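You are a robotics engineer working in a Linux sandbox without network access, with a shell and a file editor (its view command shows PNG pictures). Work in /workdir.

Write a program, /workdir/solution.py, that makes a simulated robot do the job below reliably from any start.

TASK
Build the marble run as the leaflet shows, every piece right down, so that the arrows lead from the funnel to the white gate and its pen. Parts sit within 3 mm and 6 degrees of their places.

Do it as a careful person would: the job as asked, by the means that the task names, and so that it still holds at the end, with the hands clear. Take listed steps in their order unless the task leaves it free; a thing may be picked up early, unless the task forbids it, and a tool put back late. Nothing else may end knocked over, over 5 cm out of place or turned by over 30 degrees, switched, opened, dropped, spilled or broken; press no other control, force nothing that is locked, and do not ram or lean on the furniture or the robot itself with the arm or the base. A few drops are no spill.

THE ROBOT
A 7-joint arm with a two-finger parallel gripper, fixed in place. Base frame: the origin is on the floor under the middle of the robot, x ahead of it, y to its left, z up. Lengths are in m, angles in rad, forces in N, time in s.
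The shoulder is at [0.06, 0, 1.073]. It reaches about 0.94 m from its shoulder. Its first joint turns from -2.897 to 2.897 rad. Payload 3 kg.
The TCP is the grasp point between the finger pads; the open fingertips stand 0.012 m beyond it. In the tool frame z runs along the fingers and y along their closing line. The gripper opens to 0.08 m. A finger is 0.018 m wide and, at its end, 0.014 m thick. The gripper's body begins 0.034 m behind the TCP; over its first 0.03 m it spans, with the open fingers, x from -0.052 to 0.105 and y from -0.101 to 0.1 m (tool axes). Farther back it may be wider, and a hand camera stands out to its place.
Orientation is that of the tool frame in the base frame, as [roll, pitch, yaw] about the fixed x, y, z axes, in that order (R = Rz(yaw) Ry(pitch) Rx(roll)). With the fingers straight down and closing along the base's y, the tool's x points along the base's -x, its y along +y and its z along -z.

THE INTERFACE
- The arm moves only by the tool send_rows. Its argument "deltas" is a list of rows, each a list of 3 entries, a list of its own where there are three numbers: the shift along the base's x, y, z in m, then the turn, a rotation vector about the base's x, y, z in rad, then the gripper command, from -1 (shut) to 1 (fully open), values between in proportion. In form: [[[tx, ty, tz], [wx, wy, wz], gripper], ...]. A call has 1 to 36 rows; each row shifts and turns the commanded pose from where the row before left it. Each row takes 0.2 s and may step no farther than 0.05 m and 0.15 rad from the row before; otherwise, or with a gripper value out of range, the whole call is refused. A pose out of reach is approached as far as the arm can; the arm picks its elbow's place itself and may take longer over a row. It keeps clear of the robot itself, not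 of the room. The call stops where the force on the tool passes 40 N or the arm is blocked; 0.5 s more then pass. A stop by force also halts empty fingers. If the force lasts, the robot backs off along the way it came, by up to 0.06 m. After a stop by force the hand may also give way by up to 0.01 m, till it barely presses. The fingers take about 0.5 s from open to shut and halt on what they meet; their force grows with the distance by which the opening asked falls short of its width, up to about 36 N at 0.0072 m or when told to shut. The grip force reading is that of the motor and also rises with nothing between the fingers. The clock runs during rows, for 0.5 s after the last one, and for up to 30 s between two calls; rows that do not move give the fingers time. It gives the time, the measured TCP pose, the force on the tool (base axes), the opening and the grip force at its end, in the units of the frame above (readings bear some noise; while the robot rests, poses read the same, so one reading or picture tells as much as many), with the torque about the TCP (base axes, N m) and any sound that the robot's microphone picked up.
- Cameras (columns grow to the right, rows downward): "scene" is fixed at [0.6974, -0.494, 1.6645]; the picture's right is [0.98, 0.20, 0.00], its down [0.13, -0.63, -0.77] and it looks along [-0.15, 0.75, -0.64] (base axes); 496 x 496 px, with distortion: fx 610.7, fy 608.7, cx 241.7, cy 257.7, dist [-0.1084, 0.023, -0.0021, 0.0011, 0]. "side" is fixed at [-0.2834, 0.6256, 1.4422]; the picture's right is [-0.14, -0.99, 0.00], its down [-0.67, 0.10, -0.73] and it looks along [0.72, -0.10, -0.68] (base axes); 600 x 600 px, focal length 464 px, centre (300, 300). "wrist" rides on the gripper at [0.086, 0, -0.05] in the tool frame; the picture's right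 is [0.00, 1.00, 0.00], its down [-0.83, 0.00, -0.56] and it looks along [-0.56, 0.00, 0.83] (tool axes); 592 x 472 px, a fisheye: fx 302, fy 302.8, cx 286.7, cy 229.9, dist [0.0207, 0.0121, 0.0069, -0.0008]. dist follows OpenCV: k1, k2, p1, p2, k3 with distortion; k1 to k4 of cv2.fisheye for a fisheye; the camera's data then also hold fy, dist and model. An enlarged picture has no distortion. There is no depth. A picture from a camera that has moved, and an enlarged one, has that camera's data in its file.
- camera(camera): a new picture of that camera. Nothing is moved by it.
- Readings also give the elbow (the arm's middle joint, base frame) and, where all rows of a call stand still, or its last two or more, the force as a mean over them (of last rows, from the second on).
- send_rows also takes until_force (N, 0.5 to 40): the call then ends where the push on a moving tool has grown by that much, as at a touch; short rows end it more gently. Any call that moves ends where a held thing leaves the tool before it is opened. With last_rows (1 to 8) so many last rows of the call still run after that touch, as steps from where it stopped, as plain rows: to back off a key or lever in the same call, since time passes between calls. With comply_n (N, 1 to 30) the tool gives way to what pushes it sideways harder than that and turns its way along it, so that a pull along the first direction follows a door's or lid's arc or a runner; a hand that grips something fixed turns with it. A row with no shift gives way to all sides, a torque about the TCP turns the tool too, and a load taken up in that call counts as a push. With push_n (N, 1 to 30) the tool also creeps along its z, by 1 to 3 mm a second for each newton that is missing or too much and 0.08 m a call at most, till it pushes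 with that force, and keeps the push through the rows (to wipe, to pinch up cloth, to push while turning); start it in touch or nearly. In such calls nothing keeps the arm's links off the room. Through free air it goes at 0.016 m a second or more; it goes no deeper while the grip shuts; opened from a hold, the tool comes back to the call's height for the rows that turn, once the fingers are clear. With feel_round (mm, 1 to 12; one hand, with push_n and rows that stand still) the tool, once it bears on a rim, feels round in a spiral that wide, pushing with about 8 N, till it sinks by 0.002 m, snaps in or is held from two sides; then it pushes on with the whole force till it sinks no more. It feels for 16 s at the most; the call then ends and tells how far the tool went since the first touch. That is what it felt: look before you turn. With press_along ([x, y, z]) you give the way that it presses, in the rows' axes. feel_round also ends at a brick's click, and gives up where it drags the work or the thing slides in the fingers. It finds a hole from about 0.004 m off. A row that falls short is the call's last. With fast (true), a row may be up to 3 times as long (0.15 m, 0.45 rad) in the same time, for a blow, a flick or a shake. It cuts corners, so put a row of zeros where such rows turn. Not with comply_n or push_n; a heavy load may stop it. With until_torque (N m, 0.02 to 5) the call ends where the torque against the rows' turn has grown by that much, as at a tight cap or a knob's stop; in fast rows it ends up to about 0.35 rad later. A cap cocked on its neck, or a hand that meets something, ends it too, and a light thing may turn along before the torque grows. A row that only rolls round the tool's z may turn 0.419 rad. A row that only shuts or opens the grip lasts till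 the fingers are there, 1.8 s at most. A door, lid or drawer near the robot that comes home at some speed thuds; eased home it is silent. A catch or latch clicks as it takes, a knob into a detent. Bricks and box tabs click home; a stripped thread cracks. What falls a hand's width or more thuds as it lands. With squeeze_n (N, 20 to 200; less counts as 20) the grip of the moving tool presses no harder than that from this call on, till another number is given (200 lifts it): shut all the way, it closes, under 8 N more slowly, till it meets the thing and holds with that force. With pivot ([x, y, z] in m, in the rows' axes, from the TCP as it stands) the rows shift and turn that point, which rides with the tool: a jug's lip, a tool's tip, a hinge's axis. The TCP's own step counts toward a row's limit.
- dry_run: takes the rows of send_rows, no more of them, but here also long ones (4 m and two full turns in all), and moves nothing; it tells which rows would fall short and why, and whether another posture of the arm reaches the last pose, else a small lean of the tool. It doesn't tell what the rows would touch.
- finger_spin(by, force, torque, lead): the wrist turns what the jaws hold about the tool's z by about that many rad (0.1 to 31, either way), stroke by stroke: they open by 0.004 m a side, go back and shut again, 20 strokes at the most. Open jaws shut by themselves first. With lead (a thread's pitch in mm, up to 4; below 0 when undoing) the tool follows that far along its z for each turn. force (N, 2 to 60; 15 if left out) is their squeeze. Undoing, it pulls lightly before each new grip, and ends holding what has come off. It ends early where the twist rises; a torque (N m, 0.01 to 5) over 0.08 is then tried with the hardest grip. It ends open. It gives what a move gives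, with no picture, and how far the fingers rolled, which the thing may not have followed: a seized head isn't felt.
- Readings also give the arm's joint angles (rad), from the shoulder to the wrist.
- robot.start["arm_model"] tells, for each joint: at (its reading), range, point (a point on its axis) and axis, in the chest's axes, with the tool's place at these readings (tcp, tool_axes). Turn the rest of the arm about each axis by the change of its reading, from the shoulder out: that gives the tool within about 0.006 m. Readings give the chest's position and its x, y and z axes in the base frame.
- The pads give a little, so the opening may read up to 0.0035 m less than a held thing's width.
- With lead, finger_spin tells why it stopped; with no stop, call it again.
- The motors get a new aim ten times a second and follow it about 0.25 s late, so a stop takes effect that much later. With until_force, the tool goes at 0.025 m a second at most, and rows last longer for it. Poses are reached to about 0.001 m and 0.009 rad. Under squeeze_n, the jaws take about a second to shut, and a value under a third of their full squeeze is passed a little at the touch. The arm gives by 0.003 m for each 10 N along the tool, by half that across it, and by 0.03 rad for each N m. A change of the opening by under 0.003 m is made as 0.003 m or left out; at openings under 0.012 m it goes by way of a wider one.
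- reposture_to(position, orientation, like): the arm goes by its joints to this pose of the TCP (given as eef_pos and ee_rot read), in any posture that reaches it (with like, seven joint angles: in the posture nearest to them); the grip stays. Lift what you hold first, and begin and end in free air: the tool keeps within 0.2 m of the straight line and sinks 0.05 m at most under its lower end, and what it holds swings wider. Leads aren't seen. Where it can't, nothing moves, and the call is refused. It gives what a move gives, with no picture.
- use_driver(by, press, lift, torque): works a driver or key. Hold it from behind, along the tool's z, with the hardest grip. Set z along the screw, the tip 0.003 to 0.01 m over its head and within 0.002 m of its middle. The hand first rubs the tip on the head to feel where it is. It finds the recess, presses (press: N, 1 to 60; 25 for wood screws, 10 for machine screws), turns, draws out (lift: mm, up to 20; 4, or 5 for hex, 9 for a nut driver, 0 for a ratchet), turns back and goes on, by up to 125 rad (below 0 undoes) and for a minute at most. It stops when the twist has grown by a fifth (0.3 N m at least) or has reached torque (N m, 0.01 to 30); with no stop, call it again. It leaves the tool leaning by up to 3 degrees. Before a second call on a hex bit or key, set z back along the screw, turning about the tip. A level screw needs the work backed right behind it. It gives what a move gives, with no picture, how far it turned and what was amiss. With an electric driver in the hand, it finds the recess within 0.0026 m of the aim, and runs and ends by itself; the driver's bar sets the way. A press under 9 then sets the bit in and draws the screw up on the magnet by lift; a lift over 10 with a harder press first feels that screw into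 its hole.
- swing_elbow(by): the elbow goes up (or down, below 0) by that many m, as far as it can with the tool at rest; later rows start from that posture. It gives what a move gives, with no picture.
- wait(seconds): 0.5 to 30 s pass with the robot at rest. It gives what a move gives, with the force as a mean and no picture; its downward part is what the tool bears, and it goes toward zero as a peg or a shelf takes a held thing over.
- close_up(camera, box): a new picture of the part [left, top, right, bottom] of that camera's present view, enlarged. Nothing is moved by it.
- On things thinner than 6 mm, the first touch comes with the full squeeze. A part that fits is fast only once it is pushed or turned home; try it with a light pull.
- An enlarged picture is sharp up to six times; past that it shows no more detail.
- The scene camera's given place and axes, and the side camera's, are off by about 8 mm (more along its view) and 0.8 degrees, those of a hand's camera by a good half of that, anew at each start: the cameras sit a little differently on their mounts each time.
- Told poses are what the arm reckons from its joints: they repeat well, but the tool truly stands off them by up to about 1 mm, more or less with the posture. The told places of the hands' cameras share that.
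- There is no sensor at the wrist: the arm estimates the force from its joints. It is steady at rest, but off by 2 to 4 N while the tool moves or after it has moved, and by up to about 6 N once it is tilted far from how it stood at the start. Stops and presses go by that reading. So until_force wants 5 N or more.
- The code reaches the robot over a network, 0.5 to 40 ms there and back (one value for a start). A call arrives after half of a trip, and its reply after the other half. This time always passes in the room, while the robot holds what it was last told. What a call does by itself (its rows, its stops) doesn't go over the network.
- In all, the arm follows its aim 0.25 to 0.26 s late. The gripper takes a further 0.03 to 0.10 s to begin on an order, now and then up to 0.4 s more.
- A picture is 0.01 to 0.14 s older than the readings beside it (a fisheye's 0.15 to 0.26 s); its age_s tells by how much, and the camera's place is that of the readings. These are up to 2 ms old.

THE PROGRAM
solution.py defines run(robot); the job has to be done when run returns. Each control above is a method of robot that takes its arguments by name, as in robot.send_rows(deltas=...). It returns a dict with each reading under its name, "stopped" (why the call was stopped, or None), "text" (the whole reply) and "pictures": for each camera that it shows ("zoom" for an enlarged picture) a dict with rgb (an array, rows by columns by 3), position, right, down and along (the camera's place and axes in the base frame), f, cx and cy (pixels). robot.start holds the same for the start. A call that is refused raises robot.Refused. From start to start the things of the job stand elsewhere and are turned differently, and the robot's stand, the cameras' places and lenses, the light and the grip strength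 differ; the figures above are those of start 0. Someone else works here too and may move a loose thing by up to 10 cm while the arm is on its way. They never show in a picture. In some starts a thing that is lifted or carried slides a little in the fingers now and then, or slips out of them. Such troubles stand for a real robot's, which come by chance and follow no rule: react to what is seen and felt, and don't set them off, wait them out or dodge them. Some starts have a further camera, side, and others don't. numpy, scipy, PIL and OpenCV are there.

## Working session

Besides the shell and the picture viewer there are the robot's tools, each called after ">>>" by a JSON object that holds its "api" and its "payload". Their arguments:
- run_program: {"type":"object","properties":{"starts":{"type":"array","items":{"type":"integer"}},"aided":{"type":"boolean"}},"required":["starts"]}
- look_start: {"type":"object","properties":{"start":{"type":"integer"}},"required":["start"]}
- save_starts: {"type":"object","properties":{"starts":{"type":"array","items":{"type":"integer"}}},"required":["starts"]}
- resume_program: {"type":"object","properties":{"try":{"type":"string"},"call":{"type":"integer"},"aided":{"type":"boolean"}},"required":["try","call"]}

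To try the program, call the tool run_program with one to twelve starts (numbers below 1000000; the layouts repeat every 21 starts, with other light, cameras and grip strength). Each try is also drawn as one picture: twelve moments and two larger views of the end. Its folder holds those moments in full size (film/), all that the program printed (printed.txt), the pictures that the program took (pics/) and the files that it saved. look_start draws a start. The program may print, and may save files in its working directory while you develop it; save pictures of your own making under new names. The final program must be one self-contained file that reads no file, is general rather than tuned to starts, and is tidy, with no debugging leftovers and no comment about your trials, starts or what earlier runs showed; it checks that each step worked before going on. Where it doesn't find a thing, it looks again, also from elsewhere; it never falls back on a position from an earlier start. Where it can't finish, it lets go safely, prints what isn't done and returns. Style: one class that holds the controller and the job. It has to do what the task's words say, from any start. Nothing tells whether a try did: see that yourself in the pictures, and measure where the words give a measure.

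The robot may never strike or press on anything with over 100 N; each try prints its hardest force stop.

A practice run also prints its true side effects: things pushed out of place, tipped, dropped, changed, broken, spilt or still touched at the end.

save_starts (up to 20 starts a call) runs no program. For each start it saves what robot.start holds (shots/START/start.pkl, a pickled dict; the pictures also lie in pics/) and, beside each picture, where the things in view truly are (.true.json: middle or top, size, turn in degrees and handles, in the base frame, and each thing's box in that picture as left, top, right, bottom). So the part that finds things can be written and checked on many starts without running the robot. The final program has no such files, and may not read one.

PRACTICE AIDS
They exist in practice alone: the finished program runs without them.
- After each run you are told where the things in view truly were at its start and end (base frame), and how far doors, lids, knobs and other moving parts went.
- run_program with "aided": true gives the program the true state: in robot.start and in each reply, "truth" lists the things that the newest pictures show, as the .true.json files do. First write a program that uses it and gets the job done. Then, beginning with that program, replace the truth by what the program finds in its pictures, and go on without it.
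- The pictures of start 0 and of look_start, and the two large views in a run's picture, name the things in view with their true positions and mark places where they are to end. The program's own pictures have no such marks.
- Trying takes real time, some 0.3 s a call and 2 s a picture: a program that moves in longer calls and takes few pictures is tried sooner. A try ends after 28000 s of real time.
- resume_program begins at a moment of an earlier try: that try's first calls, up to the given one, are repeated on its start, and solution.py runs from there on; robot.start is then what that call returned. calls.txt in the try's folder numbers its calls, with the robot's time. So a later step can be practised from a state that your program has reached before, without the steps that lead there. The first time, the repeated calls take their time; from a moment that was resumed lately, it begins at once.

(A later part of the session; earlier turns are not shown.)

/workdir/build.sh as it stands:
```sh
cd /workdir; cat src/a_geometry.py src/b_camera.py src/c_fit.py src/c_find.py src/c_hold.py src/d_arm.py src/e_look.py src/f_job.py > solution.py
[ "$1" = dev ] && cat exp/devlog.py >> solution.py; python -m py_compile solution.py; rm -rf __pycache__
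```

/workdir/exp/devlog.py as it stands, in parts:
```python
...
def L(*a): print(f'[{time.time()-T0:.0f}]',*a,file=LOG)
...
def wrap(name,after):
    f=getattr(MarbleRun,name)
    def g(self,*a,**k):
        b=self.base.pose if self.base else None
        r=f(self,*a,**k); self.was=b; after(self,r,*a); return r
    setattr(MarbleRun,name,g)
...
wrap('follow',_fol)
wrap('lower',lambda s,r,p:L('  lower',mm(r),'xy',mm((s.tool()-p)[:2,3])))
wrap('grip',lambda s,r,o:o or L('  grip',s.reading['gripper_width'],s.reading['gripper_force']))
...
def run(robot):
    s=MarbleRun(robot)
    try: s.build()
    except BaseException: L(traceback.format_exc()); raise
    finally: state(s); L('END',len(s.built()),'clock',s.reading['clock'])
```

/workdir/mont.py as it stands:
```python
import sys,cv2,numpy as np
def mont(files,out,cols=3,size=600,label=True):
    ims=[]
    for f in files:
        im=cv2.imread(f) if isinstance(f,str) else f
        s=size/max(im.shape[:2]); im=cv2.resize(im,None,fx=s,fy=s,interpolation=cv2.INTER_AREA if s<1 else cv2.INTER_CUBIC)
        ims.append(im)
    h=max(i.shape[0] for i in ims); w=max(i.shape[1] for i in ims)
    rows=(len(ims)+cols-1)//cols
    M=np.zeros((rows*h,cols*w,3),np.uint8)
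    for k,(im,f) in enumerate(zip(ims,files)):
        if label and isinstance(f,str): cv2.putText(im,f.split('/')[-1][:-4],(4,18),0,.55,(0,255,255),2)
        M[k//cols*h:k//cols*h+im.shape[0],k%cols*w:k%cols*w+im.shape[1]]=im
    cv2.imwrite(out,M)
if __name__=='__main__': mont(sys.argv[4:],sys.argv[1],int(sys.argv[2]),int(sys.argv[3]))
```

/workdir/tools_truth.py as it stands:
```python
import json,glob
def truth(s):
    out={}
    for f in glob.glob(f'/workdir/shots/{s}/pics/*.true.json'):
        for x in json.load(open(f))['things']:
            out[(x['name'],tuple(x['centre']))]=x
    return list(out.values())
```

```bash
cd /workdir && cat src/c_find.py src/c_hold.py src/d_arm.py
```

```text
# Finding the board, the base and the pieces

def plan_view(views, images, pose, half, gap):
    """Points over a rectangle of the pose's x-y plane, and what most of the images hold there."""
    xs, ys = around(half[0], gap), around(half[1], gap)
    points = moved(pose, grid(xs, ys, [0])).reshape(len(xs), len(ys), 3)
    return points, middling(overlay(views, images, points))


def find_level(views, near):
    """The height at which the views agree best on what lies round a point."""
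    images = [cv2.GaussianBlur(np.log(view.rgb + np.float32(10)), (0, 0), 2) for view in views]

    def discord(rise):
        layers = overlay(views, images, near + grid(around(0.25, 0.006), around(0.25, 0.006), [rise]))
        return np.nanmean(abs(layers - middling(layers)))
    return near[2] + min(around(0.15, 0.003), key=discord)


def find_board(views, near):
    """The pale blue board at a point's height: its pose (x away from the robot) and half sizes."""
    points, rgb = plan_view(views, [view.rgb for view in views], shift(near), (0.6, 0.6), 0.003)
    blueness = np.clip(128 + 200 * (rgb[..., 2] - rgb[..., 0]) / (rgb[..., 2] + rgb[..., 0] + 1), 60, 135)
    close = (norm(points - near, axis=2) < 0.3) & rgb.any(2)
    limit = cv2.threshold(blueness[close].astype(np.uint8), 0, 1, cv2.THRESH_OTSU)[0]
    patches = ndimage.label(ndimage.binary_opening((blueness > limit) & rgb.any(2), iterations=7))[0]
    patch = patches == 1 + np.bincount(patches[close])[1:].argmax()
    spots = points[ndimage.binary_fill_holes(patch)]

    def bounds(yaw):
        return np.percentile(moved(turn(-yaw * Z), spots), [1, 99], axis=0)
    yaw = min(bearing(spots.mean(0)) + around(0.78, 0.01), key=lambda yaw: np.ptp(bounds(yaw), 0)[:2].prod())
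    return SimpleNamespace(pose=turn(yaw * Z) @ shift(bounds(yaw).mean(0)), half=np.ptp(bounds(yaw), 0)[:2] * 0.515)


def facing(views, point, count):
    """The nearest views that show a point and what is round it."""
    corners = point + grid([-0.02, 0.02], [-0.02, 0.02], [0])
    showing = [view for view in views if sample(view.free, project(view, corners)).all()]
    return sorted(showing, key=lambda view: norm(point - view.pose[:3, 3]) / view.focal[0])[:count]


def likely_places(points, likeness, kind):
    """Poses at which a kind's footprint covers most of a plan view's likeness, the best first."""
    gap, heading = norm(points[1, 0] - points[0, 0]), bearing(points[1, 0] - points[0, 0])
    yaws = circle(72 if kind in ("base", "chute") else 1)
    half, matches = int(norm(SURFACE[kind][:, :2], axis=1).max() / gap) + 1, []
    for yaw in yaws:
        footprint = np.zeros((2 * half + 1, 2 * half + 1), np.float32)
        footprint[tuple((moved(turn(yaw * Z), SURFACE[kind])[:, :2] / gap + half + 0.5).astype(int).T)] = 1
        matches.append(cv2.filter2D(likeness, -1, footprint, borderType=cv2.BORDER_CONSTANT))
    match, way = np.max(matches, 0), np.argmax(matches, 0)
    while match.max() > 1:
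        cell = np.unravel_index(match.argmax(), match.shape)
        yield shift(points[cell]) @ turn((heading + yaws[way[cell]]) * Z)
        match[norm(points - points[cell], axis=2) < 0.02] = 0


def find_base(views, board):
    """The base, roughly: a dark grey plate on the board."""
    points, rgb = plan_view(views, [view.rgb for view in views], board.pose, board.half + 0.05, 0.004)
    dark = np.clip(1 - rgb.max(2) / np.median(rgb.max(2)) - np.ptp(rgb, 2) / (rgb.max(2) + 1), 0, 0.25)
    pose = next(likely_places(points, dark, "base"), board.pose)
    guesses = [SimpleNamespace(kind="base", pose=pose @ turn((flip + yaw) * Z), scale=1 + more)
               for flip, yaw, more in product(circle(2), around(0.09, 0.03), around(0.12, 0.03))]
    views = [coarse(view, pose[:3, 3], 0.002) for view in facing(views, pose[:3, 3], 6)]
    base = best_of(guesses, views, grid(around(0.018, 0.003), around(0.018, 0.003), [-0.005]))
    return best_of([base], views, grid(around(0.004, 0.002), around(0.004, 0.002), around(0.016, 0.002)))


def tone(points, views):
    """The prevailing colour at these points."""
    return middling(overlay(views, [view.rgb for view in views], points).reshape(-1, 3)) + 1


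def colour_miss(rgb, colour):
    """How unlike a named colour these tones are, taken against grey; up to 1 is alike."""
    hue, saturation, _ = np.moveaxis(cv2.cvtColor(np.float32(rgb).reshape(-1, 1, 3), cv2.COLOR_RGB2HSV)
                                     .reshape(rgb.shape), -1, 0)
    if colour == "white":
        return saturation / 0.3
    return np.hypot(wrapped(np.radians(hue - HUES[colour])) / 0.45, np.maximum(0.35 - saturation, 0) / 0.15)


def resting(piece, place, tilt, yaw, spin=0.0):
    """The piece at rest with its middle over a place: spun about its axis, tilted and turned."""
    piece = changed(piece, pose=turn(yaw * Z) @ turn(tilt * X) @ turn(spin * Z) @ shift(-piece.scale * MIDDLE))
    return changed(piece, pose=shift(place - surface(piece)[:, 2].min() * Z) @ piece.pose)


def spun(piece, angle):
    return changed(piece, pose=piece.pose @ turn(angle * Z))


def recognise(piece, spot, heading, views, others):
    """The piece as it best explains the pictures near a spot on the table, with its score. For a
    chute, the heading is about that of its length."""
    views = facing(views, spot + MIDDLE, 7)
    small, guesses = [coarse(view, spot, 0.0014) for view in views[:5]], []
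    shifts = grid(around(0.0175, 0.0025), around(0.0175, 0.0025), [0, BOARD])
    for tilt in RESTS[piece.kind]:
        if piece.kind == "chute":
            yaws = heading + around(0.21, 0.07) + circle(2)[:, None]
        else:
            yaws = circle(24).reshape(4, 6) if np.sin(tilt) > 0.1 else [[0]]
        for near in yaws:
            guess = best_of([resting(piece, spot, tilt, yaw) for yaw in near], small, shifts)
            if piece.kind == "gate":
                guess = best_of([spun(guess, spin) for spin in circle(16)], small, grid(*[around(0.002, 0.002)] * 3))
            guesses.append(changed(guess, score=agreement([guess], small, shapes=ROUGH)[0]))
    best = max(guesses, key=lambda guess: guess.score)
    guesses = [refit(guess, views, others) for guess in guesses if guess.score > max(0.8 * best.score, 0.3)]
    return max(guesses, key=lambda guess: guess.score + 0.04 * guess.pose[2, 2], default=best)


def sighting(things, views, others=()):
    """The things' agreement with the pictures, less what the grain round about would give as well."""
    scores = agreement(things, views, grid(*[[0, -0.008, 0.008]] * 2, [0]), others)
    return scores[0] - 0.5 * max(np.percentile(scores, 30), 0)


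def refit(piece, views, others, slack=0.003):
    piece = changed(piece, pose=fit_motion([piece], views, slack, (0.05, 0.05, 0.1), others) @ piece.pose)
    return changed(piece, score=sighting([piece], views, others))


def busy(view):
    """Where a picture has edges of all directions close together."""
    return cv2.GaussianBlur(view.strength, (0, 0), 7) - norm(cv2.GaussianBlur(view.angles, (0, 0), 7), axis=2)


def core(piece):
    return middle(piece) + grid(*[around(0.008, 0.002)] * 3)


def covered(points, things, gap):
    """Which points lie, seen from above, within a gap of the things."""
    taken = cKDTree(np.concatenate([surface(thing)[:, :2] for thing in things]))
    return taken.query(points[..., :2], distance_upper_bound=gap)[0] < gap


def find_pieces(wanted, views, board, grey, known):
    """Looks for the wanted pieces on and round the board, and gives a pose to those that show."""
    level, half = board.pose @ shift([0.05, 0, MIDDLE[2] - BOARD]), board.half + (0.17, 0.22)
    points, rgb = plan_view(views, [view.rgb for view in views], level, half, 0.004)
    edges, known = plan_view(views, [busy(view) for view in views], level, half, 0.004)[1], list(known)
    for kind in KINDS:
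        pieces, finds, pairs, places = [piece for piece in wanted if piece.kind == kind], [], [], []
        for colour, count in Counter(piece.colour for piece in pieces).items():
            likeness = cv2.GaussianBlur(edges * np.exp(-colour_miss(rgb / grey, colour) ** 4), (0, 0), 1)
            likeness -= 0.8 * ndimage.grey_opening(ndimage.grey_closing(likeness, 3), 19)    # too wide for a piece
            ranked = islice(likely_places(points, likeness * ~covered(points, known, 0.006), kind), 10 + 5 * count)
            places += [(rank / count, pose) for rank, pose in enumerate(ranked)]
        for _, pose in sorted(places, key=lambda place: place[0]):
            near = [thing for thing in known if norm(middle(thing) - pose[:3, 3]) < 0.15]
            found = recognise(pieces[0], pose[:3, 3] - MIDDLE, bearing(pose[:3, 0]), views, near)
            found.miss = np.array([colour_miss(tone(core(found), views) / grey, piece.colour) for piece in pieces])
            beside = [not covered(core(found), [other], 0.002).any() for other in finds]
            if (found.score > SEEN and found.miss.min() < 1 and not covered(core(found), known, 0.002).any()
                    and all(apart or other.score < found.score for apart, other in zip(beside, finds))):
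                finds = [*compress(finds, beside), found]
                worth = np.array([(other.miss < 1) * (other.score - 0.2 * other.miss ** 2) for other in finds])
                pairs = [(finds[i], pieces[j]) for i, j in zip(*linear_sum_assignment(-worth)) if worth[i, j]]
            if sum(other.score > 0.5 for other, _ in pairs) == len(pieces):
                break
        for found, piece in pairs:
            piece.pose, piece.score = found.pose, found.score
            known.append(piece)


def find_clutter(spots, board):
    """Points on the tall things behind the board, with the leaflet's whole sheet and a margin."""
    spots = moved(inv(board.pose), spots)
    spots = spots[(spots > (board.half[0], -0.75, 0.02)).all(1) & (spots < (0.6, 0.75, 0.35)).all(1)]
    spots = spots[cKDTree(spots).query_ball_point(spots, 0.03, return_length=True) > 4]
    points = (spots[spots[:, 2] > 0.055, None] + grid(*[around(0.01, 0.005)] * 2, [0])).reshape(-1, 3)
    if len(spots) > 20:
        terms = np.c_[spots[:, 1:], np.ones(len(spots))]
        triples = np.random.default_rng(0).integers(len(spots), size=(300, 3))
        planes = np.linalg.pinv(terms[triples]) @ spots[triples, :1]
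        on = max(abs((terms @ planes)[..., 0] - spots[:, 0]) < 0.005, key=np.sum)
        plane = np.linalg.pinv(terms[on]) @ spots[on, 0]
        sheet = grid(np.arange(spots[on, 1].min() - 0.08, spots[on, 1].max() + 0.08, 0.003), np.arange(0, 0.3, 0.003), [1])
        points = np.concatenate([points[points[:, 0] < points[:, 1:] @ plane[:2] + plane[2] - 0.02],
                                 points[(points[:, 1] < sheet[0, 0]) | (points[:, 1] > sheet[-1, 0])],
                                 np.c_[sheet @ plane, sheet[:, :2]]])
    return moved(board.pose, points)


# Holding a piece. A hold is the tool's pose in the piece's frame.

def spin_of(piece):
    """How far a lying piece is spun about its axis, as resting() takes it."""
    return 0.0 if piece.kind == "chute" else np.pi / 2 - bearing(piece.pose[2, :3])


def off_rest(piece, tilt):
    """About how far (rad) the piece is from resting at that tilt."""
    return norm(resting(piece, Z, tilt, 0, spin_of(piece)).pose[2, :3] - piece.pose[2, :3])


def all_holds(piece):
    """The holds that come from above with the fingers about level, their widths and their flaws."""
    ways = np.array([turn((spin - spin_of(piece)) * Z) @ FINGERS_DOWN @ turn(tilt * Y)
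                     for spin, tilt in product(circle(24), circle(72))])
    tools = piece.pose @ ways
    ways = ways[(tools[:, 2, 2] < -0.4) & (abs(tools[:, 2, 1]) < 0.4)]
    grips = list(product(GRIPS[piece.kind], ((0.003, 0), (0.007, 0.6))))
    holds = [shift(piece.scale * np.array([x, 0, z]) / 1000) @ ways @ shift(-on_pad * Z)
             for (x, z, _, _), (on_pad, _) in grips]
    facts = [(piece.scale * width / 1000, flaw + more) for (_, _, width, flaw), (_, more) in grips]
    return np.concatenate(holds), *np.repeat(facts, len(ways), 0).T


def fits_hand(piece, holds, width):
    """With which holds only the pads touch the piece."""
    points, fits = moved(inv(holds), piece.scale * SURFACE[piece.kind][::5]), np.ones(len(holds), bool)
    for block in hand_blocks(width + 0.007):
        low, high = block.min((0, 1)) - 0.003, block.max((0, 1)) + 0.003
        fits &= ~((points > low) & (points < high)).all(2).any(1)
    return fits


def columns(step):
    """The columns that the piece of a step stands in."""
    return sorted({np.floor(LEAFLET[step][2]), np.ceil(LEAFLET[step][2])})


class Setback(Exception):
    """A step didn't go as planned."""


class MarbleRun:
    def __init__(self, robot):
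        self.robot, self.reading = robot, robot.start
        self.arm = SimpleNamespace(**{name: np.array(value) for name, value in robot.start["arm_model"].items()})
        self.arm.chest = np.array(robot.start["chest position"])
        self.shoulder = self.arm.chest + self.arm.point[0]
        self.opening = FULL_OPENING
        self.mount = inv(self.tool()) @ make_view(robot.start["pictures"]["wrist"]).told
        self.seat = np.eye(4)    # how the camera truly sits on that mount
        self.board = self.base = self.grey = None
        self.pieces = [SimpleNamespace(colour=colour, kind=kind, pose=None, scale=1.0, step=None, tries=0)
                       for colour, kind, *_ in LEAFLET]
        self.held = self.hold = None
        self.random = np.random.default_rng(0)

        # Until it is seen, the work is taken to be where the fixed camera looks, well below the hand.
        scene, level = make_view(robot.start["pictures"]["scene"]).pose, self.tool()[2, 3] - 0.3
        aim = scene[:3, 3] + scene[:3, 2] * (level - scene[2, 3]) / scene[2, 2]
        self.centre = np.r_[self.shoulder[:2] + 0.55 * unit((aim - self.shoulder)[:2]), level]
        self.ground = np.full((800, 800), level + 0.25, np.float32)

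    # The arm

    def tool(self):
        """The measured pose of the tool."""
        return frame(self.reading["eef_pos"], Rotation.from_euler("xyz", self.reading["ee_rot"]).as_matrix().T)

    def roll(self, tools):
        """About where the last joint stands at these poses."""
        angle = bearing(tools[..., :3, 3] - self.shoulder) - lean_and_yaw(tools)[1]
        return wrapped(angle, self.arm.range[6].mean())

    def chain(self, joints):
        """For sets of joint angles: the tool's pose, and a point on each joint's axis and that axis."""
        link = np.tile(shift(self.arm.chest), (len(joints), 1, 1))
        points, axes = [], []
        for angle, point, axis in zip((joints - self.arm.at).T, self.arm.point, self.arm.axis):
            points.append(moved(link, point))
            axes.append(link[:, :3, :3] @ axis)
            joint = np.tile(np.eye(4), (len(joints), 1, 1))
            joint[:, :3, :3] = Rotation.from_rotvec(angle[:, None] * axis).as_matrix()
            joint[:, :3, 3] = point - joint[:, :3, :3] @ point
            link = link @ joint
        return link @ frame(self.arm.tcp, self.arm.tool_axes), np.stack(points, 1), np.stack(axes, 1)

    def postures(self, tools):
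        """Joint angles with the elbow up, the joints' places, and how far from its limits the
        arm then is (rad; negative where it doesn't reach)."""
        joints = np.tile([0, 0.3, 0, 1.8, 0, 1.05, 0], (len(tools), 1))
        joints[:, 0], joints[:, 6] = bearing(tools[:, :3, 3] - self.shoulder), self.roll(tools)
        for _ in range(16):
            reached, points, axes = self.chain(joints)
            error = np.hstack([tools[:, :3, 3] - reached[:, :3, 3], 0.3 * turn_between(reached, tools)])
            effect = np.dstack([np.cross(axes, reached[:, None, :3, 3] - points), 0.3 * axes])
            effect[:, 2] = 0
            step = effect @ np.linalg.solve(effect.transpose(0, 2, 1) @ effect + 2e-4 * np.eye(6), error[..., None])
            joints += step[..., 0] / np.maximum(1, abs(step).max(1) / 0.4)
        low, high = self.arm.range.T.copy()
        low[3:6], high[4] = (0.55, -2.0, 0.2), 2.0    # short of a straight elbow or wrist
        spare = np.minimum(joints - low, high - joints).min(1)
        return joints, points, np.where(norm(error, axis=1) < 0.001, spare, -1.0)

    def between(self, start, end):
        """Poses from start to end, round the shoulder, the wrist turning the way that its joint allows."""
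        swing = wrapped(bearing(end[:3, 3] - self.shoulder) - bearing(start[:3, 3] - self.shoulder))
        ahead = turn(-swing * Z, self.shoulder) @ end
        (lean, yaw), spin = lean_and_yaw(start), self.roll(start) - self.roll(end)
        tip, way = lean_and_yaw(ahead)[0] - lean, (ahead - start)[:3, 3]
        count = max(norm((end - start)[:3, 3]) / 0.03, (abs(spin + swing) + norm(tip)) / 0.13)
        return np.array([turn(t * swing * Z, self.shoulder) @ shift(start[:3, 3] + t * way) @ turn(lean + t * tip)
                         @ turn((yaw + t * spin) * Z) @ FINGERS_DOWN for t in np.linspace(0, 1, int(count) + 2)])

    def follow(self, poses, step=0.035, **options):
        """Moves through the poses and tells whether the tool got to the last one."""
        rows, grip = [], float(2 * self.opening / FULL_OPENING - 1)
        for start, end in zip([self.tool(), *poses], poses):
            way, twist = end[:3, 3] - start[:3, 3], turn_between(start, end)
            count = int(max(norm(way) / step, norm(twist) / 0.145)) + 1
            rows += [[(way / count).tolist(), (twist / count).tolist(), grip]] * count
        for first in range(0, len(rows), 36):
            self.reading = self.robot.send_rows(deltas=rows[first:first + 36], **options)
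            self.check_grip()
            if self.reading["stopped"] or "out of reach" in self.reading["text"]:
                return False
        return True

    def settle(self, pose):
        """Goes to a pose nearby and takes up what the arm falls short of it."""
        for _ in range(4):
            if not self.follow([pose], 0.015):
                raise Setback("the arm was held up")
            if norm((self.tool() - pose)[:2, 3]) < 0.0003 and norm(turn_between(self.tool(), pose)) < 0.005:
                return

    def lower(self, pose, beyond=0.0):
        """Goes gently down to a pose, or that much beyond it, but stops at a touch. Tells how far
        above the pose the tool then is."""
        self.follow([shift(-beyond * Z) @ pose], 0.004, until_force=8)
        return self.tool()[2, 3] - pose[2, 3]

    def way_to(self, goal):
        """Poses that lead to the goal over everything in between, no higher than that takes."""
        path, body = self.between(self.tool(), goal), hand_points(round(self.reading["gripper_width"], 2))
        relief = self.relief(self.held, 0.016)
        if self.held:
            body = np.concatenate([body, moved(inv(self.hold), self.held.scale * SURFACE[self.held.kind])])
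        else:
            relief = np.maximum(relief, self.ground.min() + 0.055)
        spare = np.minimum(self.headroom(relief, moved(path, body)) - 0.012,
                           self.headroom(relief, self.links(path, self.postures(path)[1])))
        heights = path[:, 2, 3]
        needed = np.maximum(ndimage.maximum_filter1d(heights - spare, 3), heights.min() if self.held else heights)
        path[:, 2, 3] = np.minimum(np.maximum.accumulate(needed), np.maximum.accumulate(needed[::-1])[::-1])
        return np.array([*path, goal])

    def travel(self, goal):
        if abs(self.reading["joint angles"][2]) > 0.4:
            self.reading = self.robot.swing_elbow(by=0.3)
        if not self.follow(self.way_to(goal), 0.018 if self.held else 0.04):
            raise Setback("the arm was held up on its way")

    def grip(self, opening):
        self.opening = min(opening, FULL_OPENING)
        still = [[0, 0, 0], [0, 0, 0], float(2 * self.opening / FULL_OPENING - 1)]
        self.reading = self.robot.send_rows(deltas=[still] * 3)

    def check_grip(self):
        if self.held and self.reading["gripper_width"] < 0.008:
            piece, self.held = self.held, None
            piece.pose = None
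            raise Setback(f"the {piece.colour} {piece.kind} isn't in the hand")

    # Keeping clear

    def things(self, without=None):
        """The base and the pieces whose places are known."""
        return [thing for thing in (self.base, *self.pieces) if thing and thing.pose is not None and thing is not without]

    def cells(self, points):
        index = np.clip((points[..., :2] - self.centre[:2]) / CELL + len(self.ground) / 2, 0, len(self.ground) - 1)
        return index[..., 0].astype(int), index[..., 1].astype(int)

    def relief(self, without, gap):
        """The map of heights, with all but one of the things on it, and everything widened by a gap."""
        heights = self.ground.copy()
        for points in map(surface, self.things(without)):
            np.maximum.at(heights, self.cells(points), points[:, 2])
        return cv2.dilate(heights, cv2.getStructuringElement(cv2.MORPH_ELLIPSE, (2 * round(gap / CELL) + 1,) * 2))

    def headroom(self, relief, points):
        return (points[..., 2] - relief[self.cells(points)]).min(-1)

    def links(self, tools, joints):
        """Points round the wrist and the forearm."""
        ball = unit(grid([-1, 0, 1], [-1, 0, 1], [-1, 0]))
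        spheres = [(moved(tools, -0.14 * Z), 0.055), (joints[:, 6], 0.075)]
        spheres += [(joints[:, 5] + t * (joints[:, 3] - joints[:, 5]), 0.085) for t in (0, 0.15, 0.3, 0.5, 0.7)]
        return np.concatenate([centres[:, None] + radius * ball for centres, radius in spheres], 1)

    def strain(self, tools, opening, reliefs):
        """How awkward these poses of the tool are, given a tight and a roomy map of heights;
        infinite where something is in the way or the arm doesn't reach."""
        (tight, roomy), hand = reliefs, hand_points(round(min(opening, FULL_OPENING), 3))
        strain, left = np.full(len(tools), np.inf), np.flatnonzero(tools[:, 2, 2] < 0)
        left = left[self.headroom(tight, moved(tools[left], hand[::23])) > 0]
        for some in np.split(left, range(300, len(left), 300)) if len(left) else ():
            _, joints, spare = self.postures(tools[some])
            points = moved(tools[some], hand) - np.where(hand[:, 2:] > -0.03, 0.001, 0.004) * Z
            points = np.concatenate([points, self.links(tools[some], joints)], 1)
            cost = (2 * norm(lean_and_yaw(tools[some])[0], axis=1) ** 2 + 5 * abs(tools[some, 2, 1])
                    + 5 * np.maximum(0.28 - spare, 0) + (self.headroom(roomy, points) < 0))
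            strain[some] = np.where((spare > 0.08) & (self.headroom(tight, points) > 0), cost, np.inf)
        return strain

    def reliefs(self, without):
        return self.relief(without, 0.004), self.relief(without, 0.014)
```

```bash
cd /workdir && cat src/e_look.py src/f_job.py; cat ed.py
```

```text
    # Looking

    def picture(self, point=None, half=0.09):
        """A view from the hand; given a point, an enlarged one of that much (m) to each side of it."""
        if point is None:
            view = make_view(self.robot.camera(camera="wrist")["pictures"]["wrist"])
        else:
            lens = changed(make_view(self.robot.start["pictures"]["wrist"]), pose=self.tool() @ self.mount @ self.seat)
            radius = int(min(lens.focal[0] * np.arctan2(half, norm(point - lens.pose[:3, 3])), 170))
            spot = np.clip(project(lens, point).astype(int), radius, np.array(lens.rgb.shape[1::-1]) - radius - 1)
            box = np.r_[spot - radius, spot + radius].tolist()
            view = make_view(self.robot.close_up(camera="wrist", box=box)["pictures"]["zoom"])
        view.pose = view.told @ self.seat
        view.free = open_sight(view, self.mount @ self.seat, self.reading["gripper_width"])
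        return mark_edges(view)

    def aim_camera(self, point, yaw, tilt, distance):
        """Points the camera at a point, as nearly as it can with the hand turned and tilted so."""
        across, tools, flaws = np.cross(unit((point - self.shoulder) * (1, 1, 0)), Z), [], []
        for more, lean, far in product(wrapped(circle(24)), (-0.4, -0.2, 0, 0.2, 0.4, 0.6), (1, 1.25, 1.55)):
            tool = turn(lean * across) @ turn((yaw + more) * Z) @ FINGERS_DOWN @ turn(tilt * Y)
            tools.append(shift(point - moved(tool @ self.mount, far * distance * Z)) @ tool)
            flaws.append(2 * abs(more) + 3 * abs(lean) + 3 * far)
        relief = self.relief(None, 0.024) + 0.02
        flaws += self.strain(np.array(tools), FULL_OPENING, (relief, relief))
        if np.isinf(flaws.min()):
            raise Setback("there is no place to look from")
        self.travel(tools[flaws.argmin()])

    def glance(self, point, yaw, tilt, distance):
        self.aim_camera(point, yaw, tilt, distance)
        return self.picture()

    def sweep(self, twist=0.0):
        """Views along the board's far side and back along its near side."""
        yaw, stations = bearing(self.board.pose[:3, 0]) + twist, np.linspace(-1.1, 1.1, 4) * self.board.half[1]
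        return ([self.glance(moved(self.board.pose, 0.11 * X + y * Y), yaw + 2.7 + 1.5 * y, 0.5, 0.33) for y in stations]
                + [self.glance(moved(self.board.pose, -0.05 * X - y * Y), yaw, 0.25, 0.34) for y in stations])

    def reseat(self, seat, views):
        self.seat = seat
        for view in views:
            view.pose = view.told @ seat

    def map_room(self, spots):
        cells = np.dstack([*(np.indices(self.ground.shape) + 0.5 - len(self.ground) / 2) * CELL, 0 * self.ground])
        on_board = (abs(moved(inv(self.board.pose), cells + self.centre)[..., :2]) < self.board.half).all(2)
        self.ground = np.float32(self.board.pose[2, 3] - BOARD * ~on_board)
        clutter = find_clutter(spots, self.board)
        np.maximum.at(self.ground, self.cells(clutter), clutter[:, 2])

    def survey(self, twist):
        """Calibrates the camera and finds the board, what stands round it, the base and the pieces."""
        yaw, near = bearing(self.centre - self.shoulder) + twist, self.centre
        views = [self.glance(near, yaw + more, tilt, distance)
                 for more, tilt, distance in ((0, 0, 0.5), (-1.3, 0.55, 0.45), (1.3, 0.55, 0.45), (2.9, 0.55, 0.45))]
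        for swept in (False, True):
            views += self.sweep(twist) if swept else []
            seat, spots = calibrate(views)
            self.reseat(seat if swept else self.seat, views)
            self.board = find_board(views, np.r_[near[:2], find_level(views, near)])
            near = self.board.pose[:3, 3]
            self.map_room(spots)
        base = find_base(views, self.board)
        self.reseat(self.seat @ fit_camera(base, [], views, 0.005), views)
        if sighting([base], views) < SEEN:
            raise Setback("the base wasn't found")
        views += [self.glance(base.pose[:3, 3], yaw + more, tilt, 0.22)
                  for more, tilt in ((-1.4, 0), (0, -0.1), (0.7, 0.55), (1.5, 0), (3.0, 0.1))]
        for slack in (0.003, 0.0015):
            self.reseat(self.seat @ fit_camera(base, [], views, slack), views)
        self.base, self.grey = base, tone(surface(base), views)
        self.board = find_board(views, np.r_[near[:2], base.pose[2, 3]])
        self.map_room(spots)
        for piece in self.pieces:
            piece.scale = base.scale
        find_pieces(self.pieces, views, self.board, self.grey, [base])

    def built(self):
        return sorted((piece for piece in self.pieces if piece.step is not None), key=lambda piece: piece.step)

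    def track_run(self, views, slack):
        """Follows the base, which may slide, with all that is built on it; tells whether it shows."""
        run = [self.base, *self.built()]
        loose = [piece for piece in self.things(self.base) if piece.step is None]
        motion = fit_motion(run, views, slack, (0.002, 0.002, 0.03), loose)
        if sighting([changed(thing, pose=motion @ thing.pose) for thing in run], views, loose) < 0.25:
            return False
        for thing in run:
            thing.pose = motion @ thing.pose
        return True

    def review(self):
        """Looks over the whole table for what has moved or is missing."""
        views = self.sweep(self.random.uniform(-0.5, 0.5))
        if not self.track_run(views, 0.004):
            motion = find_base(views, self.board).pose @ inv(self.base.pose)
            for thing in (self.base, *self.built()):
                thing.pose = motion @ thing.pose
            if not self.track_run(views, 0.006):
                raise Setback("the base wasn't found")
        for piece in self.things(self.base):
            found = refit(piece, facing(views, middle(piece), 5), self.things(piece), 0.002)
            if found.score < SEEN and not self.is_loaded(piece):
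                piece.pose = piece.step = None
        find_pieces([piece for piece in self.pieces if piece.pose is None], views, self.board, self.grey, self.things())

    def study(self, piece):
        """Whole and enlarged views of a piece from two sides, showing its arrow or window if they can."""
        point = middle(piece)
        outward = bearing(point - self.shoulder) + 0.6
        yaw = bearing(piece.pose[:3, 1]) if piece.kind in ("gate", "chute") else outward
        if piece.kind == "chute" and np.cos(yaw - outward) < 0:
            yaw += np.pi
        whole, enlarged = [], []
        for more in (-0.6, 0.6):
            self.aim_camera(point, yaw + more, -0.1, 0.24)
            whole.append(self.picture())
            enlarged.append(self.picture(point))
        return whole, enlarged

    def inspect(self, piece, neighbours):
        """Measures a loose piece and makes sure, if asked to, that its neighbours haven't moved."""
        (whole, enlarged), others = self.study(piece), self.things(piece)
        spot = np.r_[middle(piece)[:2], self.board.pose[2, 3] - BOARD]
        same, anew = refit(piece, enlarged, others), recognise(piece, spot, bearing(piece.pose[:3, 0]), enlarged, others)
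        found = anew if anew.score > same.score + 0.02 else same
        if found.score < SEEN:
            piece.pose = None
            raise Setback(f"the {piece.colour} {piece.kind} isn't where it was")
        piece.pose = refit(found, enlarged, others, 0.001).pose
        for other in others if neighbours else ():
            if norm(middle(other) - middle(piece)) < 0.25 and len(facing(whole, middle(other), 2)) == 2:
                if agreement([other], whole, grid(*[around(0.002, 0.002)] * 3), self.things(other)).max() < 0.25:
                    raise Setback("something has been moved")

    def measure_hold(self, view):
        """Finds how the piece sits in the hand, also after it has slid."""
        piece, tool, others = self.held, self.tool(), self.things(self.held)
        piece.pose = tool @ inv(self.hold)
        guesses = [changed(piece, pose=tool @ shift(slide) @ turn(tilt * Y) @ inv(self.hold))
                   for slide in around(0.01, 0.005)[:, None] * unit(self.mount[:3, 3]) for tilt in around(0.48, 0.06)]
        slides = around(0.012, 0.001)[:, None] * unit(np.cross(tool[:3, 1], (tool - view.pose)[:3, 3]))
        same = refit(piece, [view], others, 0.0015)
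        slid = refit(best_of(guesses, [coarse(view, tool[:3, 3], 0.0008)], slides), [view], others, 0.0015)
        found = refit(slid if slid.score > same.score + 0.03 else same, [view], others, 0.0007)
        if found.score < 0.2:
            raise Setback(f"the {piece.colour} {piece.kind} sits oddly in the hand")
        piece.pose, self.hold = found.pose, inv(found.pose) @ tool

    # Planning

    def place_of(self, step):
        """The pose that the leaflet gives the piece of a step."""
        _, _, along, storey, yaw = LEAFLET[step]
        place = self.base.scale * np.array([SPACING * along, 0, FIRST_FOOT + STOREY * storey])
        return shift(self.base.pose[:3, 3]) @ turn(bearing(self.base.pose[:3, 0]) * Z) @ shift(place) @ turn(yaw * Z)

    def is_loaded(self, piece):
        """Whether another piece is built on this one."""
        return piece.step is not None and any(
            other.step > piece.step and set(columns(other.step)) & set(columns(piece.step)) for other in self.built())

    def parking(self, piece, tilt, reliefs):
        """Poses for setting a piece down on free parts of the board (yaws x spots), and which fit."""
        half = self.board.half - 0.03
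        spots = moved(self.board.pose, grid(around(half[0], 0.01), around(half[1], 0.01), [0]))
        room = cKDTree(np.concatenate([surface(thing)[:, :2] for thing in self.things(piece)])).query(spots[:, :2])[0]
        room -= 0.3 * np.maximum(abs(norm((spots - self.shoulder)[:, :2], axis=1) - 0.55) - 0.08, 0)
        chosen = []
        for _ in range(6):
            chosen.append(spots[room.argmax()])
            room[norm(spots - chosen[-1], axis=1) < 0.06] = -1
        poses = np.array([[resting(piece, spot, tilt, yaw, spin_of(piece)).pose for spot in chosen] for yaw in circle(16)])
        under = reliefs[1][self.cells(moved(poses, piece.scale * SURFACE[piece.kind][::5]))]
        return poses, (abs(under - self.board.pose[2, 3]) < 0.001).all(2)

    def first_move(self, piece, pose, stops, goals, easy, reliefs):
        """The hold, its width and the target of the first move that takes a piece from a pose to
        one of the goals, setting it down at these tilts on the way. In an easy insertion the
        fingers point down and have a good hold."""
        there = changed(piece, pose=pose)
        holds, widths, flaws = all_holds(there)
        if stops:
            targets, fitting = self.parking(piece, stops[0], reliefs)
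        else:
            targets, fitting = goals[:, None], np.ones((len(goals), 1), bool)
            flaws[easy & ((holds[:, 2, 2] > -0.93) | (flaws >= 2))] = np.inf
        flaws += min(piece.tries, 2) * self.random.uniform(0, 0.4, len(holds))
        costs = np.full((*fitting.shape, len(holds)), np.inf)
        for width in set(widths):
            level = (targets[0, 0] @ holds)[:, 2]
            some = np.flatnonzero((widths == width) & np.isfinite(flaws) & (level[:, 2] < 0) & (abs(level[:, 1]) < 0.4))
            for place in (pose, targets[0, 0]):
                corners = moved(place @ holds[some], hand_blocks(width + PLAY).reshape(-1, 3))
                some = some[corners[..., 2].min(1) > self.ground.min()]
            picks = flaws[some] + self.strain(pose @ holds[some], width + PLAY, reliefs)
            best = np.argsort(picks + 2 * np.arccos(-level[some, 2].clip(-1)) ** 2)[:min(np.isfinite(picks).sum(), 600)]
            best = best[fits_hand(piece, holds[some[best]], width)][:40 if stops else 120]
            puts = self.strain((targets[:, :, None] @ holds[some[best]]).reshape(-1, 4, 4), width + PLAY, reliefs)
            costs[..., some[best]] = picks[best] + puts.reshape(*fitting.shape, len(best))
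        costs[~fitting] = np.inf
        for yaw in np.argsort(costs.min((1, 2)))[:4 if stops == [0] else None]:
            spot, hold = np.unravel_index(costs[yaw].argmin(), costs[yaw].shape)
            if np.isfinite(costs[yaw, spot, hold]) and (
                    not stops or goals is None or self.first_move(piece, targets[yaw, spot], stops[1:], goals, easy, reliefs)):
                return SimpleNamespace(hold=holds[hold], width=widths[hold], target=targets[yaw, spot], final=not stops)
        return None

    def plan(self, piece, step):
        """The first move on the simplest way that brings a piece to its place."""
        spins = [0] if piece.kind in ("gate", "chute") else circle(24)
        goals, reliefs = np.array([self.place_of(step) @ turn(spin * Z) for spin in spins]), self.reliefs(piece)
        lying = min((tilt for tilt in RESTS[piece.kind] if 0 < abs(tilt) < 3), key=lambda tilt: off_rest(piece, tilt))
        for stops, easy in (([], True), ([0], True), ([], False), ([lying, 0], True), ([lying], False), ([0], False)):
            move = self.first_move(piece, piece.pose, stops, goals, easy, reliefs)
            if move:
                return move
        return None

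    def make_room(self, piece):
        """A loose piece that is next to this one, and a move that takes it away."""
        loose = [other for other in self.things(piece)[1:] if other.step is None]
        gaps = [cKDTree(surface(piece)).query(surface(other))[0].min() for other in loose]
        for other in (loose[index] for index in np.argsort(gaps) if gaps[index] < 0.1):
            self.inspect(other, False)
            tilt = min(RESTS[other.kind], key=lambda tilt: off_rest(other, tilt))
            move = self.first_move(other, other.pose, [tilt], None, False, self.reliefs(other))
            if move:
                return other, move
        raise Setback(f"there is no way to take the {piece.colour} {piece.kind}")

    # Handling

    def above(self, tool, height):
        """The pose from which the open fingers come down round a piece."""
        return shift(height * unit(Z - tool[2, 1] * tool[:3, 1])) @ tool

    def pick(self, piece, move):
        self.grip(move.width + PLAY)
        self.travel(self.above(piece.pose @ move.hold, 0.055))
        found = refit(piece, [self.picture(middle(piece))], self.things(piece), 0.001)
        if found.score < 0.2:
            raise Setback(f"the {piece.colour} {piece.kind} isn't where it was")
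        self.settle(self.above(piece.pose @ move.hold, 0.04))
        if self.lower(piece.pose @ move.hold) > 0.003:
            raise Setback("the fingers met something on their way down")
        self.grip(0)
        self.held, self.hold = piece, inv(piece.pose) @ self.tool()
        if abs(self.reading["gripper_width"] + 0.001 - move.width) > 0.004:
            self.release(move.width)
            raise Setback(f"the fingers missed the {piece.colour} {piece.kind}")
        self.follow([self.above(self.tool(), 0.02)], 0.01)

    def release(self, width):
        self.held.pose, self.held = self.tool() @ inv(self.hold), None
        self.grip(width + PLAY)
        self.follow([self.above(self.tool(), 0.045)], 0.015)

    def tool_for(self, target):
        """The tool's pose that puts the held piece at a target, if there is room for it."""
        tool = target @ self.hold
        if np.isinf(self.strain(shift(0.003 * Z) @ tool[None], self.reading["gripper_width"], self.reliefs(self.held))[0]):
            raise Setback(f"the {self.held.colour} {self.held.kind} has slid too far in the hand")
        return tool

    def set_down(self, target, measure=True):
        self.travel(shift(0.05 * Z) @ target @ self.hold)
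        if measure:
            self.measure_hold(self.picture(self.tool()[:3, 3], 0.06))
        tool = self.tool_for(target)
        self.settle(shift(0.012 * Z) @ tool)
        self.lower(tool, 0.004)
        self.release(self.reading["gripper_width"])

    def socket_pose(self, step, spin, view):
        """Where a step's piece goes: into the sockets as the view shows them, and as near to its
        ideal place as their play allows."""
        ideal, sockets = self.place_of(step), []
        for column in columns(step):
            below = [piece for piece in self.built() if column in columns(piece.step)]
            socket = moved(sized(self.base), SPACING * column * X) * (1, 1, 0) + ideal[2, 3] * Z
            if below:
                found = refit(below[-1], [view], self.things(below[-1]), 0.001)
                if found.score < 0.15:
                    raise Setback(f"the {found.colour} {found.kind} isn't where it was built in")
                socket = moved(found.pose @ inv(self.place_of(found.step)), socket)
            sockets.append(socket)
        middle_socket = np.mean(sockets, 0)
        yaw = wrapped(bearing(sockets[-1] - sockets[0]) - bearing(self.base.pose[:3, 0])) if sockets[1:] else 0
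        off = (ideal[:3, 3] - middle_socket) * (1, 1, 0)
        place = middle_socket + unit(off) * min(norm(off), 0.0005)
        return shift(place - ideal[:3, 3]) @ ideal @ turn((yaw + spin) * Z)

    def insert(self, step, target):
        """Feels the held piece down into its sockets and lets go of it."""
        spin = bearing((inv(self.place_of(step)) @ target)[:3, 0])
        for side in (0.04, -0.04, 0.025):
            stations = np.array([shift(0.03 * Z) @ target @ self.hold @ shift(y * Y) for y in (side, -side, 0)])
            strain = self.strain(stations, self.reading["gripper_width"], self.reliefs(self.held))
            self.travel(stations[np.argmin(strain + (0, 1, 3))])
            view = self.picture((self.tool()[:3, 3] + target[:3, 3]) / 2, 0.08)
            self.measure_hold(view)
            if not self.track_run([self.picture()], 0.002):
                raise Setback("the base isn't where it was")
            target = self.socket_pose(step, spin, view)
            self.follow([shift(0.03 * Z) @ self.tool_for(target), shift(0.018 * Z) @ target @ self.hold], 0.015)
            self.measure_hold(self.picture(self.tool()[:3, 3], 0.06))
            self.settle(shift((SPIGOT + 0.004) * Z) @ self.tool_for(target))
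            if self.lower(target @ self.hold, 0.003) < 0.003:
                self.release(self.reading["gripper_width"])
                return
            self.follow([shift(0.025 * Z) @ self.tool()], 0.01)
        raise Setback(f"the {self.held.colour} {self.held.kind} didn't go in")

    def is_seated(self, piece, step):
        """Whether a piece is right down at its place and turned as the leaflet shows."""
        off = inv(self.place_of(step)) @ piece.pose
        way, angles = moved(off, MIDDLE) - MIDDLE, turn_between(np.eye(4), off)
        angle = norm(angles) if piece.kind in ("gate", "chute") else norm(off[:3, 2] - Z)
        return norm(way) < 0.0027 and angle < 0.08

    def confirm(self, piece, step):
        """Counts a step as done if its piece is seen to be seated."""
        whole, enlarged = self.study(piece)
        if not self.track_run(whole, 0.003):
            raise Setback("the base isn't where it was")
        found = refit(piece, enlarged, self.things(piece))
        if found.score < SEEN:
            raise Setback(f"the {piece.colour} {piece.kind} isn't where it was put")
        piece.pose = refit(found, enlarged, self.things(piece), 0.001).pose
        if self.is_seated(piece, step):
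            piece.step = step

    # The job

    def advance(self, step, just_reviewed):
        """Brings a piece for this step to its place, or one move nearer to it."""
        colour, kind = LEAFLET[step][:2]
        place = self.place_of(step)[:3, 3]
        piece = min((piece for piece in self.things(self.base) if piece.colour == colour and piece.step is None),
                    key=lambda piece: (norm(middle(piece) - place) > 0.04, piece.tries // 4,
                                       norm(middle(piece) - place) - piece.pose[2, 2]))
        piece.tries += 1
        self.inspect(piece, not just_reviewed)
        move = self.plan(piece, step)
        if not move:
            piece, move = self.make_room(piece)
        self.pick(piece, move)
        if move.final:
            self.insert(step, move.target)
            self.confirm(piece, step)
        else:
            self.set_down(move.target)

    def free_hand(self):
        """Draws the hand up and sets down what it holds."""
        self.follow([self.above(self.tool(), 0.05)], 0.015)
        if self.held:
            reliefs = self.reliefs(self.held)
            targets = np.concatenate([poses[fitting] for poses, fitting in
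                                      (self.parking(self.held, tilt, reliefs) for tilt in RESTS[self.held.kind])])
            strain = self.strain(targets @ self.hold, self.reading["gripper_width"] + PLAY, reliefs)
            self.set_down(targets[strain.argmin()], measure=False)

    def build(self):
        setbacks, upset = 0, False
        for _ in range(60):
            try:
                if upset:
                    self.free_hand()
                if not self.base:
                    self.survey(0.3 * setbacks)
                elif upset:
                    self.review()
                reviewed, upset = upset, False
                if len(self.built()) == len(LEAFLET):
                    break
                if any(piece.pose is None for piece in self.pieces):
                    raise Setback("not all pieces were found")
                self.advance(len(self.built()), reviewed)
            except Setback as setback:
                print(f"Setback: {setback}.")
                setbacks, upset = setbacks + 1, True
                if setbacks > 10:
                    break
        for colour, kind, _, storey, _ in LEAFLET[len(self.built()):]:
            print(f"Not done: the {colour} {kind} of storey {storey + 1}.")


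def run(robot):
    MarbleRun(robot).build()
def sub(f,*pairs):
    f='/workdir/src/'+f; s=open(f).read()
    for a,b in zip(pairs[::2],pairs[1::2]):
        assert s.count(a)==1,(s.count(a),a); s=s.replace(a,b)
    open(f,'w').write(s)
def fn(f,name,new):
    import re
    f='/workdir/src/'+f; s=open(f).read(); m=re.search(r'^( *)def '+name+r'\(',s,re.M); ind=m.group(1)
    e=re.search(r'\n+(?= {0,%d}\S)|\n*\Z'%len(ind),s[m.end():])
    new=new.strip('\n'); end=m.end()+(e.start() if new else e.end())
    open(f,'w').write(s[:m.start()]+new+s[end:])
```

```bash
cd /workdir && python - <<'E'
s=open('exp/devlog.py').read()
s=s.replace("wrap('lower',lambda s,r,p:","wrap('lower',lambda s,r,p,*a:")
s=s.replace("except BaseException: L(traceback.format_exc()); raise","except Exception as e: L('CRASH',repr(e),[(f.name,f.lineno) for f in traceback.extract_tb(e.__traceback__) if f.name!='g']); print('CRASH',repr(e)[:200])")
open('exp/devlog.py','w').write(s)
E
sh build.sh dev; cat dev.py; ls runs
```

```text
import glob,json,time,pickle,sys,os
exec(compile(''.join(open(f'/workdir/src/{_f}.py').read() for _f in 'a_geometry b_camera c_fit c_find c_hold d_arm e_look f_job'.split()),'/workdir/solution.py','exec'))
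from tools_truth import truth
from mont import mont
np.set_printoptions(precision=3,suppress=True,linewidth=200)
MOUNT=frame([0.0858,0,-0.0497],[[0,1,0],[-.8269,0,-.5623],[-.5623,0,.8269]])
RUNS={int(d.split('start')[1]):d for d in sorted(glob.glob('/workdir/runs/00[78]_start*'))}
def loadpic(f):
    p=json.load(open(f[:-3]+'json')); p['rgb']=cv2.imread(f)[...,::-1].copy(); return p
def load(s):
    V=[make_view(loadpic(f)) for f in sorted(glob.glob(RUNS[s]+'/pics/*wrist.png'))]
    for v in V: v.free=open_sight(v,MOUNT,.08)
    return V
def tz(s): return [t for t in truth(s%21) if 'base' in t['name']][0]['foot_top_z'][0]-.006
def show(v,things,others=(),crop=None,size=400):
    st=outline(things,v.pose[:3,3],others); u,n,sh=draw(v,st); sh=sh>0
    if crop is None: c=(u[sh].min(0)+u[sh].max(0))/2 if sh.any() else v.centre; r=np.ptp(u[sh],axis=0).max()*.65 if sh.any() else 200
    else: c=np.array(v.rgb.shape[1::-1])/2; r=c[0]
    k=size/(2*r); A=np.array([[k,0,size/2-k*c[0]],[0,k,size/2-k*c[1]]]); im=cv2.warpAffine(v.rgb[...,::-1],A,(size,size),flags=cv2.INTER_CUBIC)
    for p in u[sh]@A[:,:2].T+A[:,2]: cv2.circle(im,tuple((p*8).round().astype(int).tolist()),5,(0,255,0),-1,cv2.LINE_AA,3)
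    return im
def true(s,name): return [t for t in truth(s%21) if name in t['name']]
def err(s,p,T=None):
    T=min(T or true(s,p.colour),key=lambda t:norm(t['centre']-middle(p)))
    c=moved(sized(p),SURFACE[p.kind][:,2].max()/2*Z)
    o=f"{norm(c-T['centre'])*1e3:.0f}"
    dt=np.degrees(np.arccos(min(1,p.pose[2,2])))-T['tilt']; dy=np.degrees(wrapped(bearing(p.pose[:3,0])-np.radians(T['yaw'])))
    return o+(f"t{dt:.0f}" if abs(dt)>4 else '')+(f"y{dy:.0f}" if p.kind=='chute' and abs(dy)>2 else '')
003_start0
004_start0
005_start17
006_start17
007_start1
007_start2
007_start4
008_start0
008_start10
008_start11
008_start13
008_start15
008_start17
008_start20
008_start3
008_start5
008_start9
009_start1
010_start1
010_start15
010_start4
```

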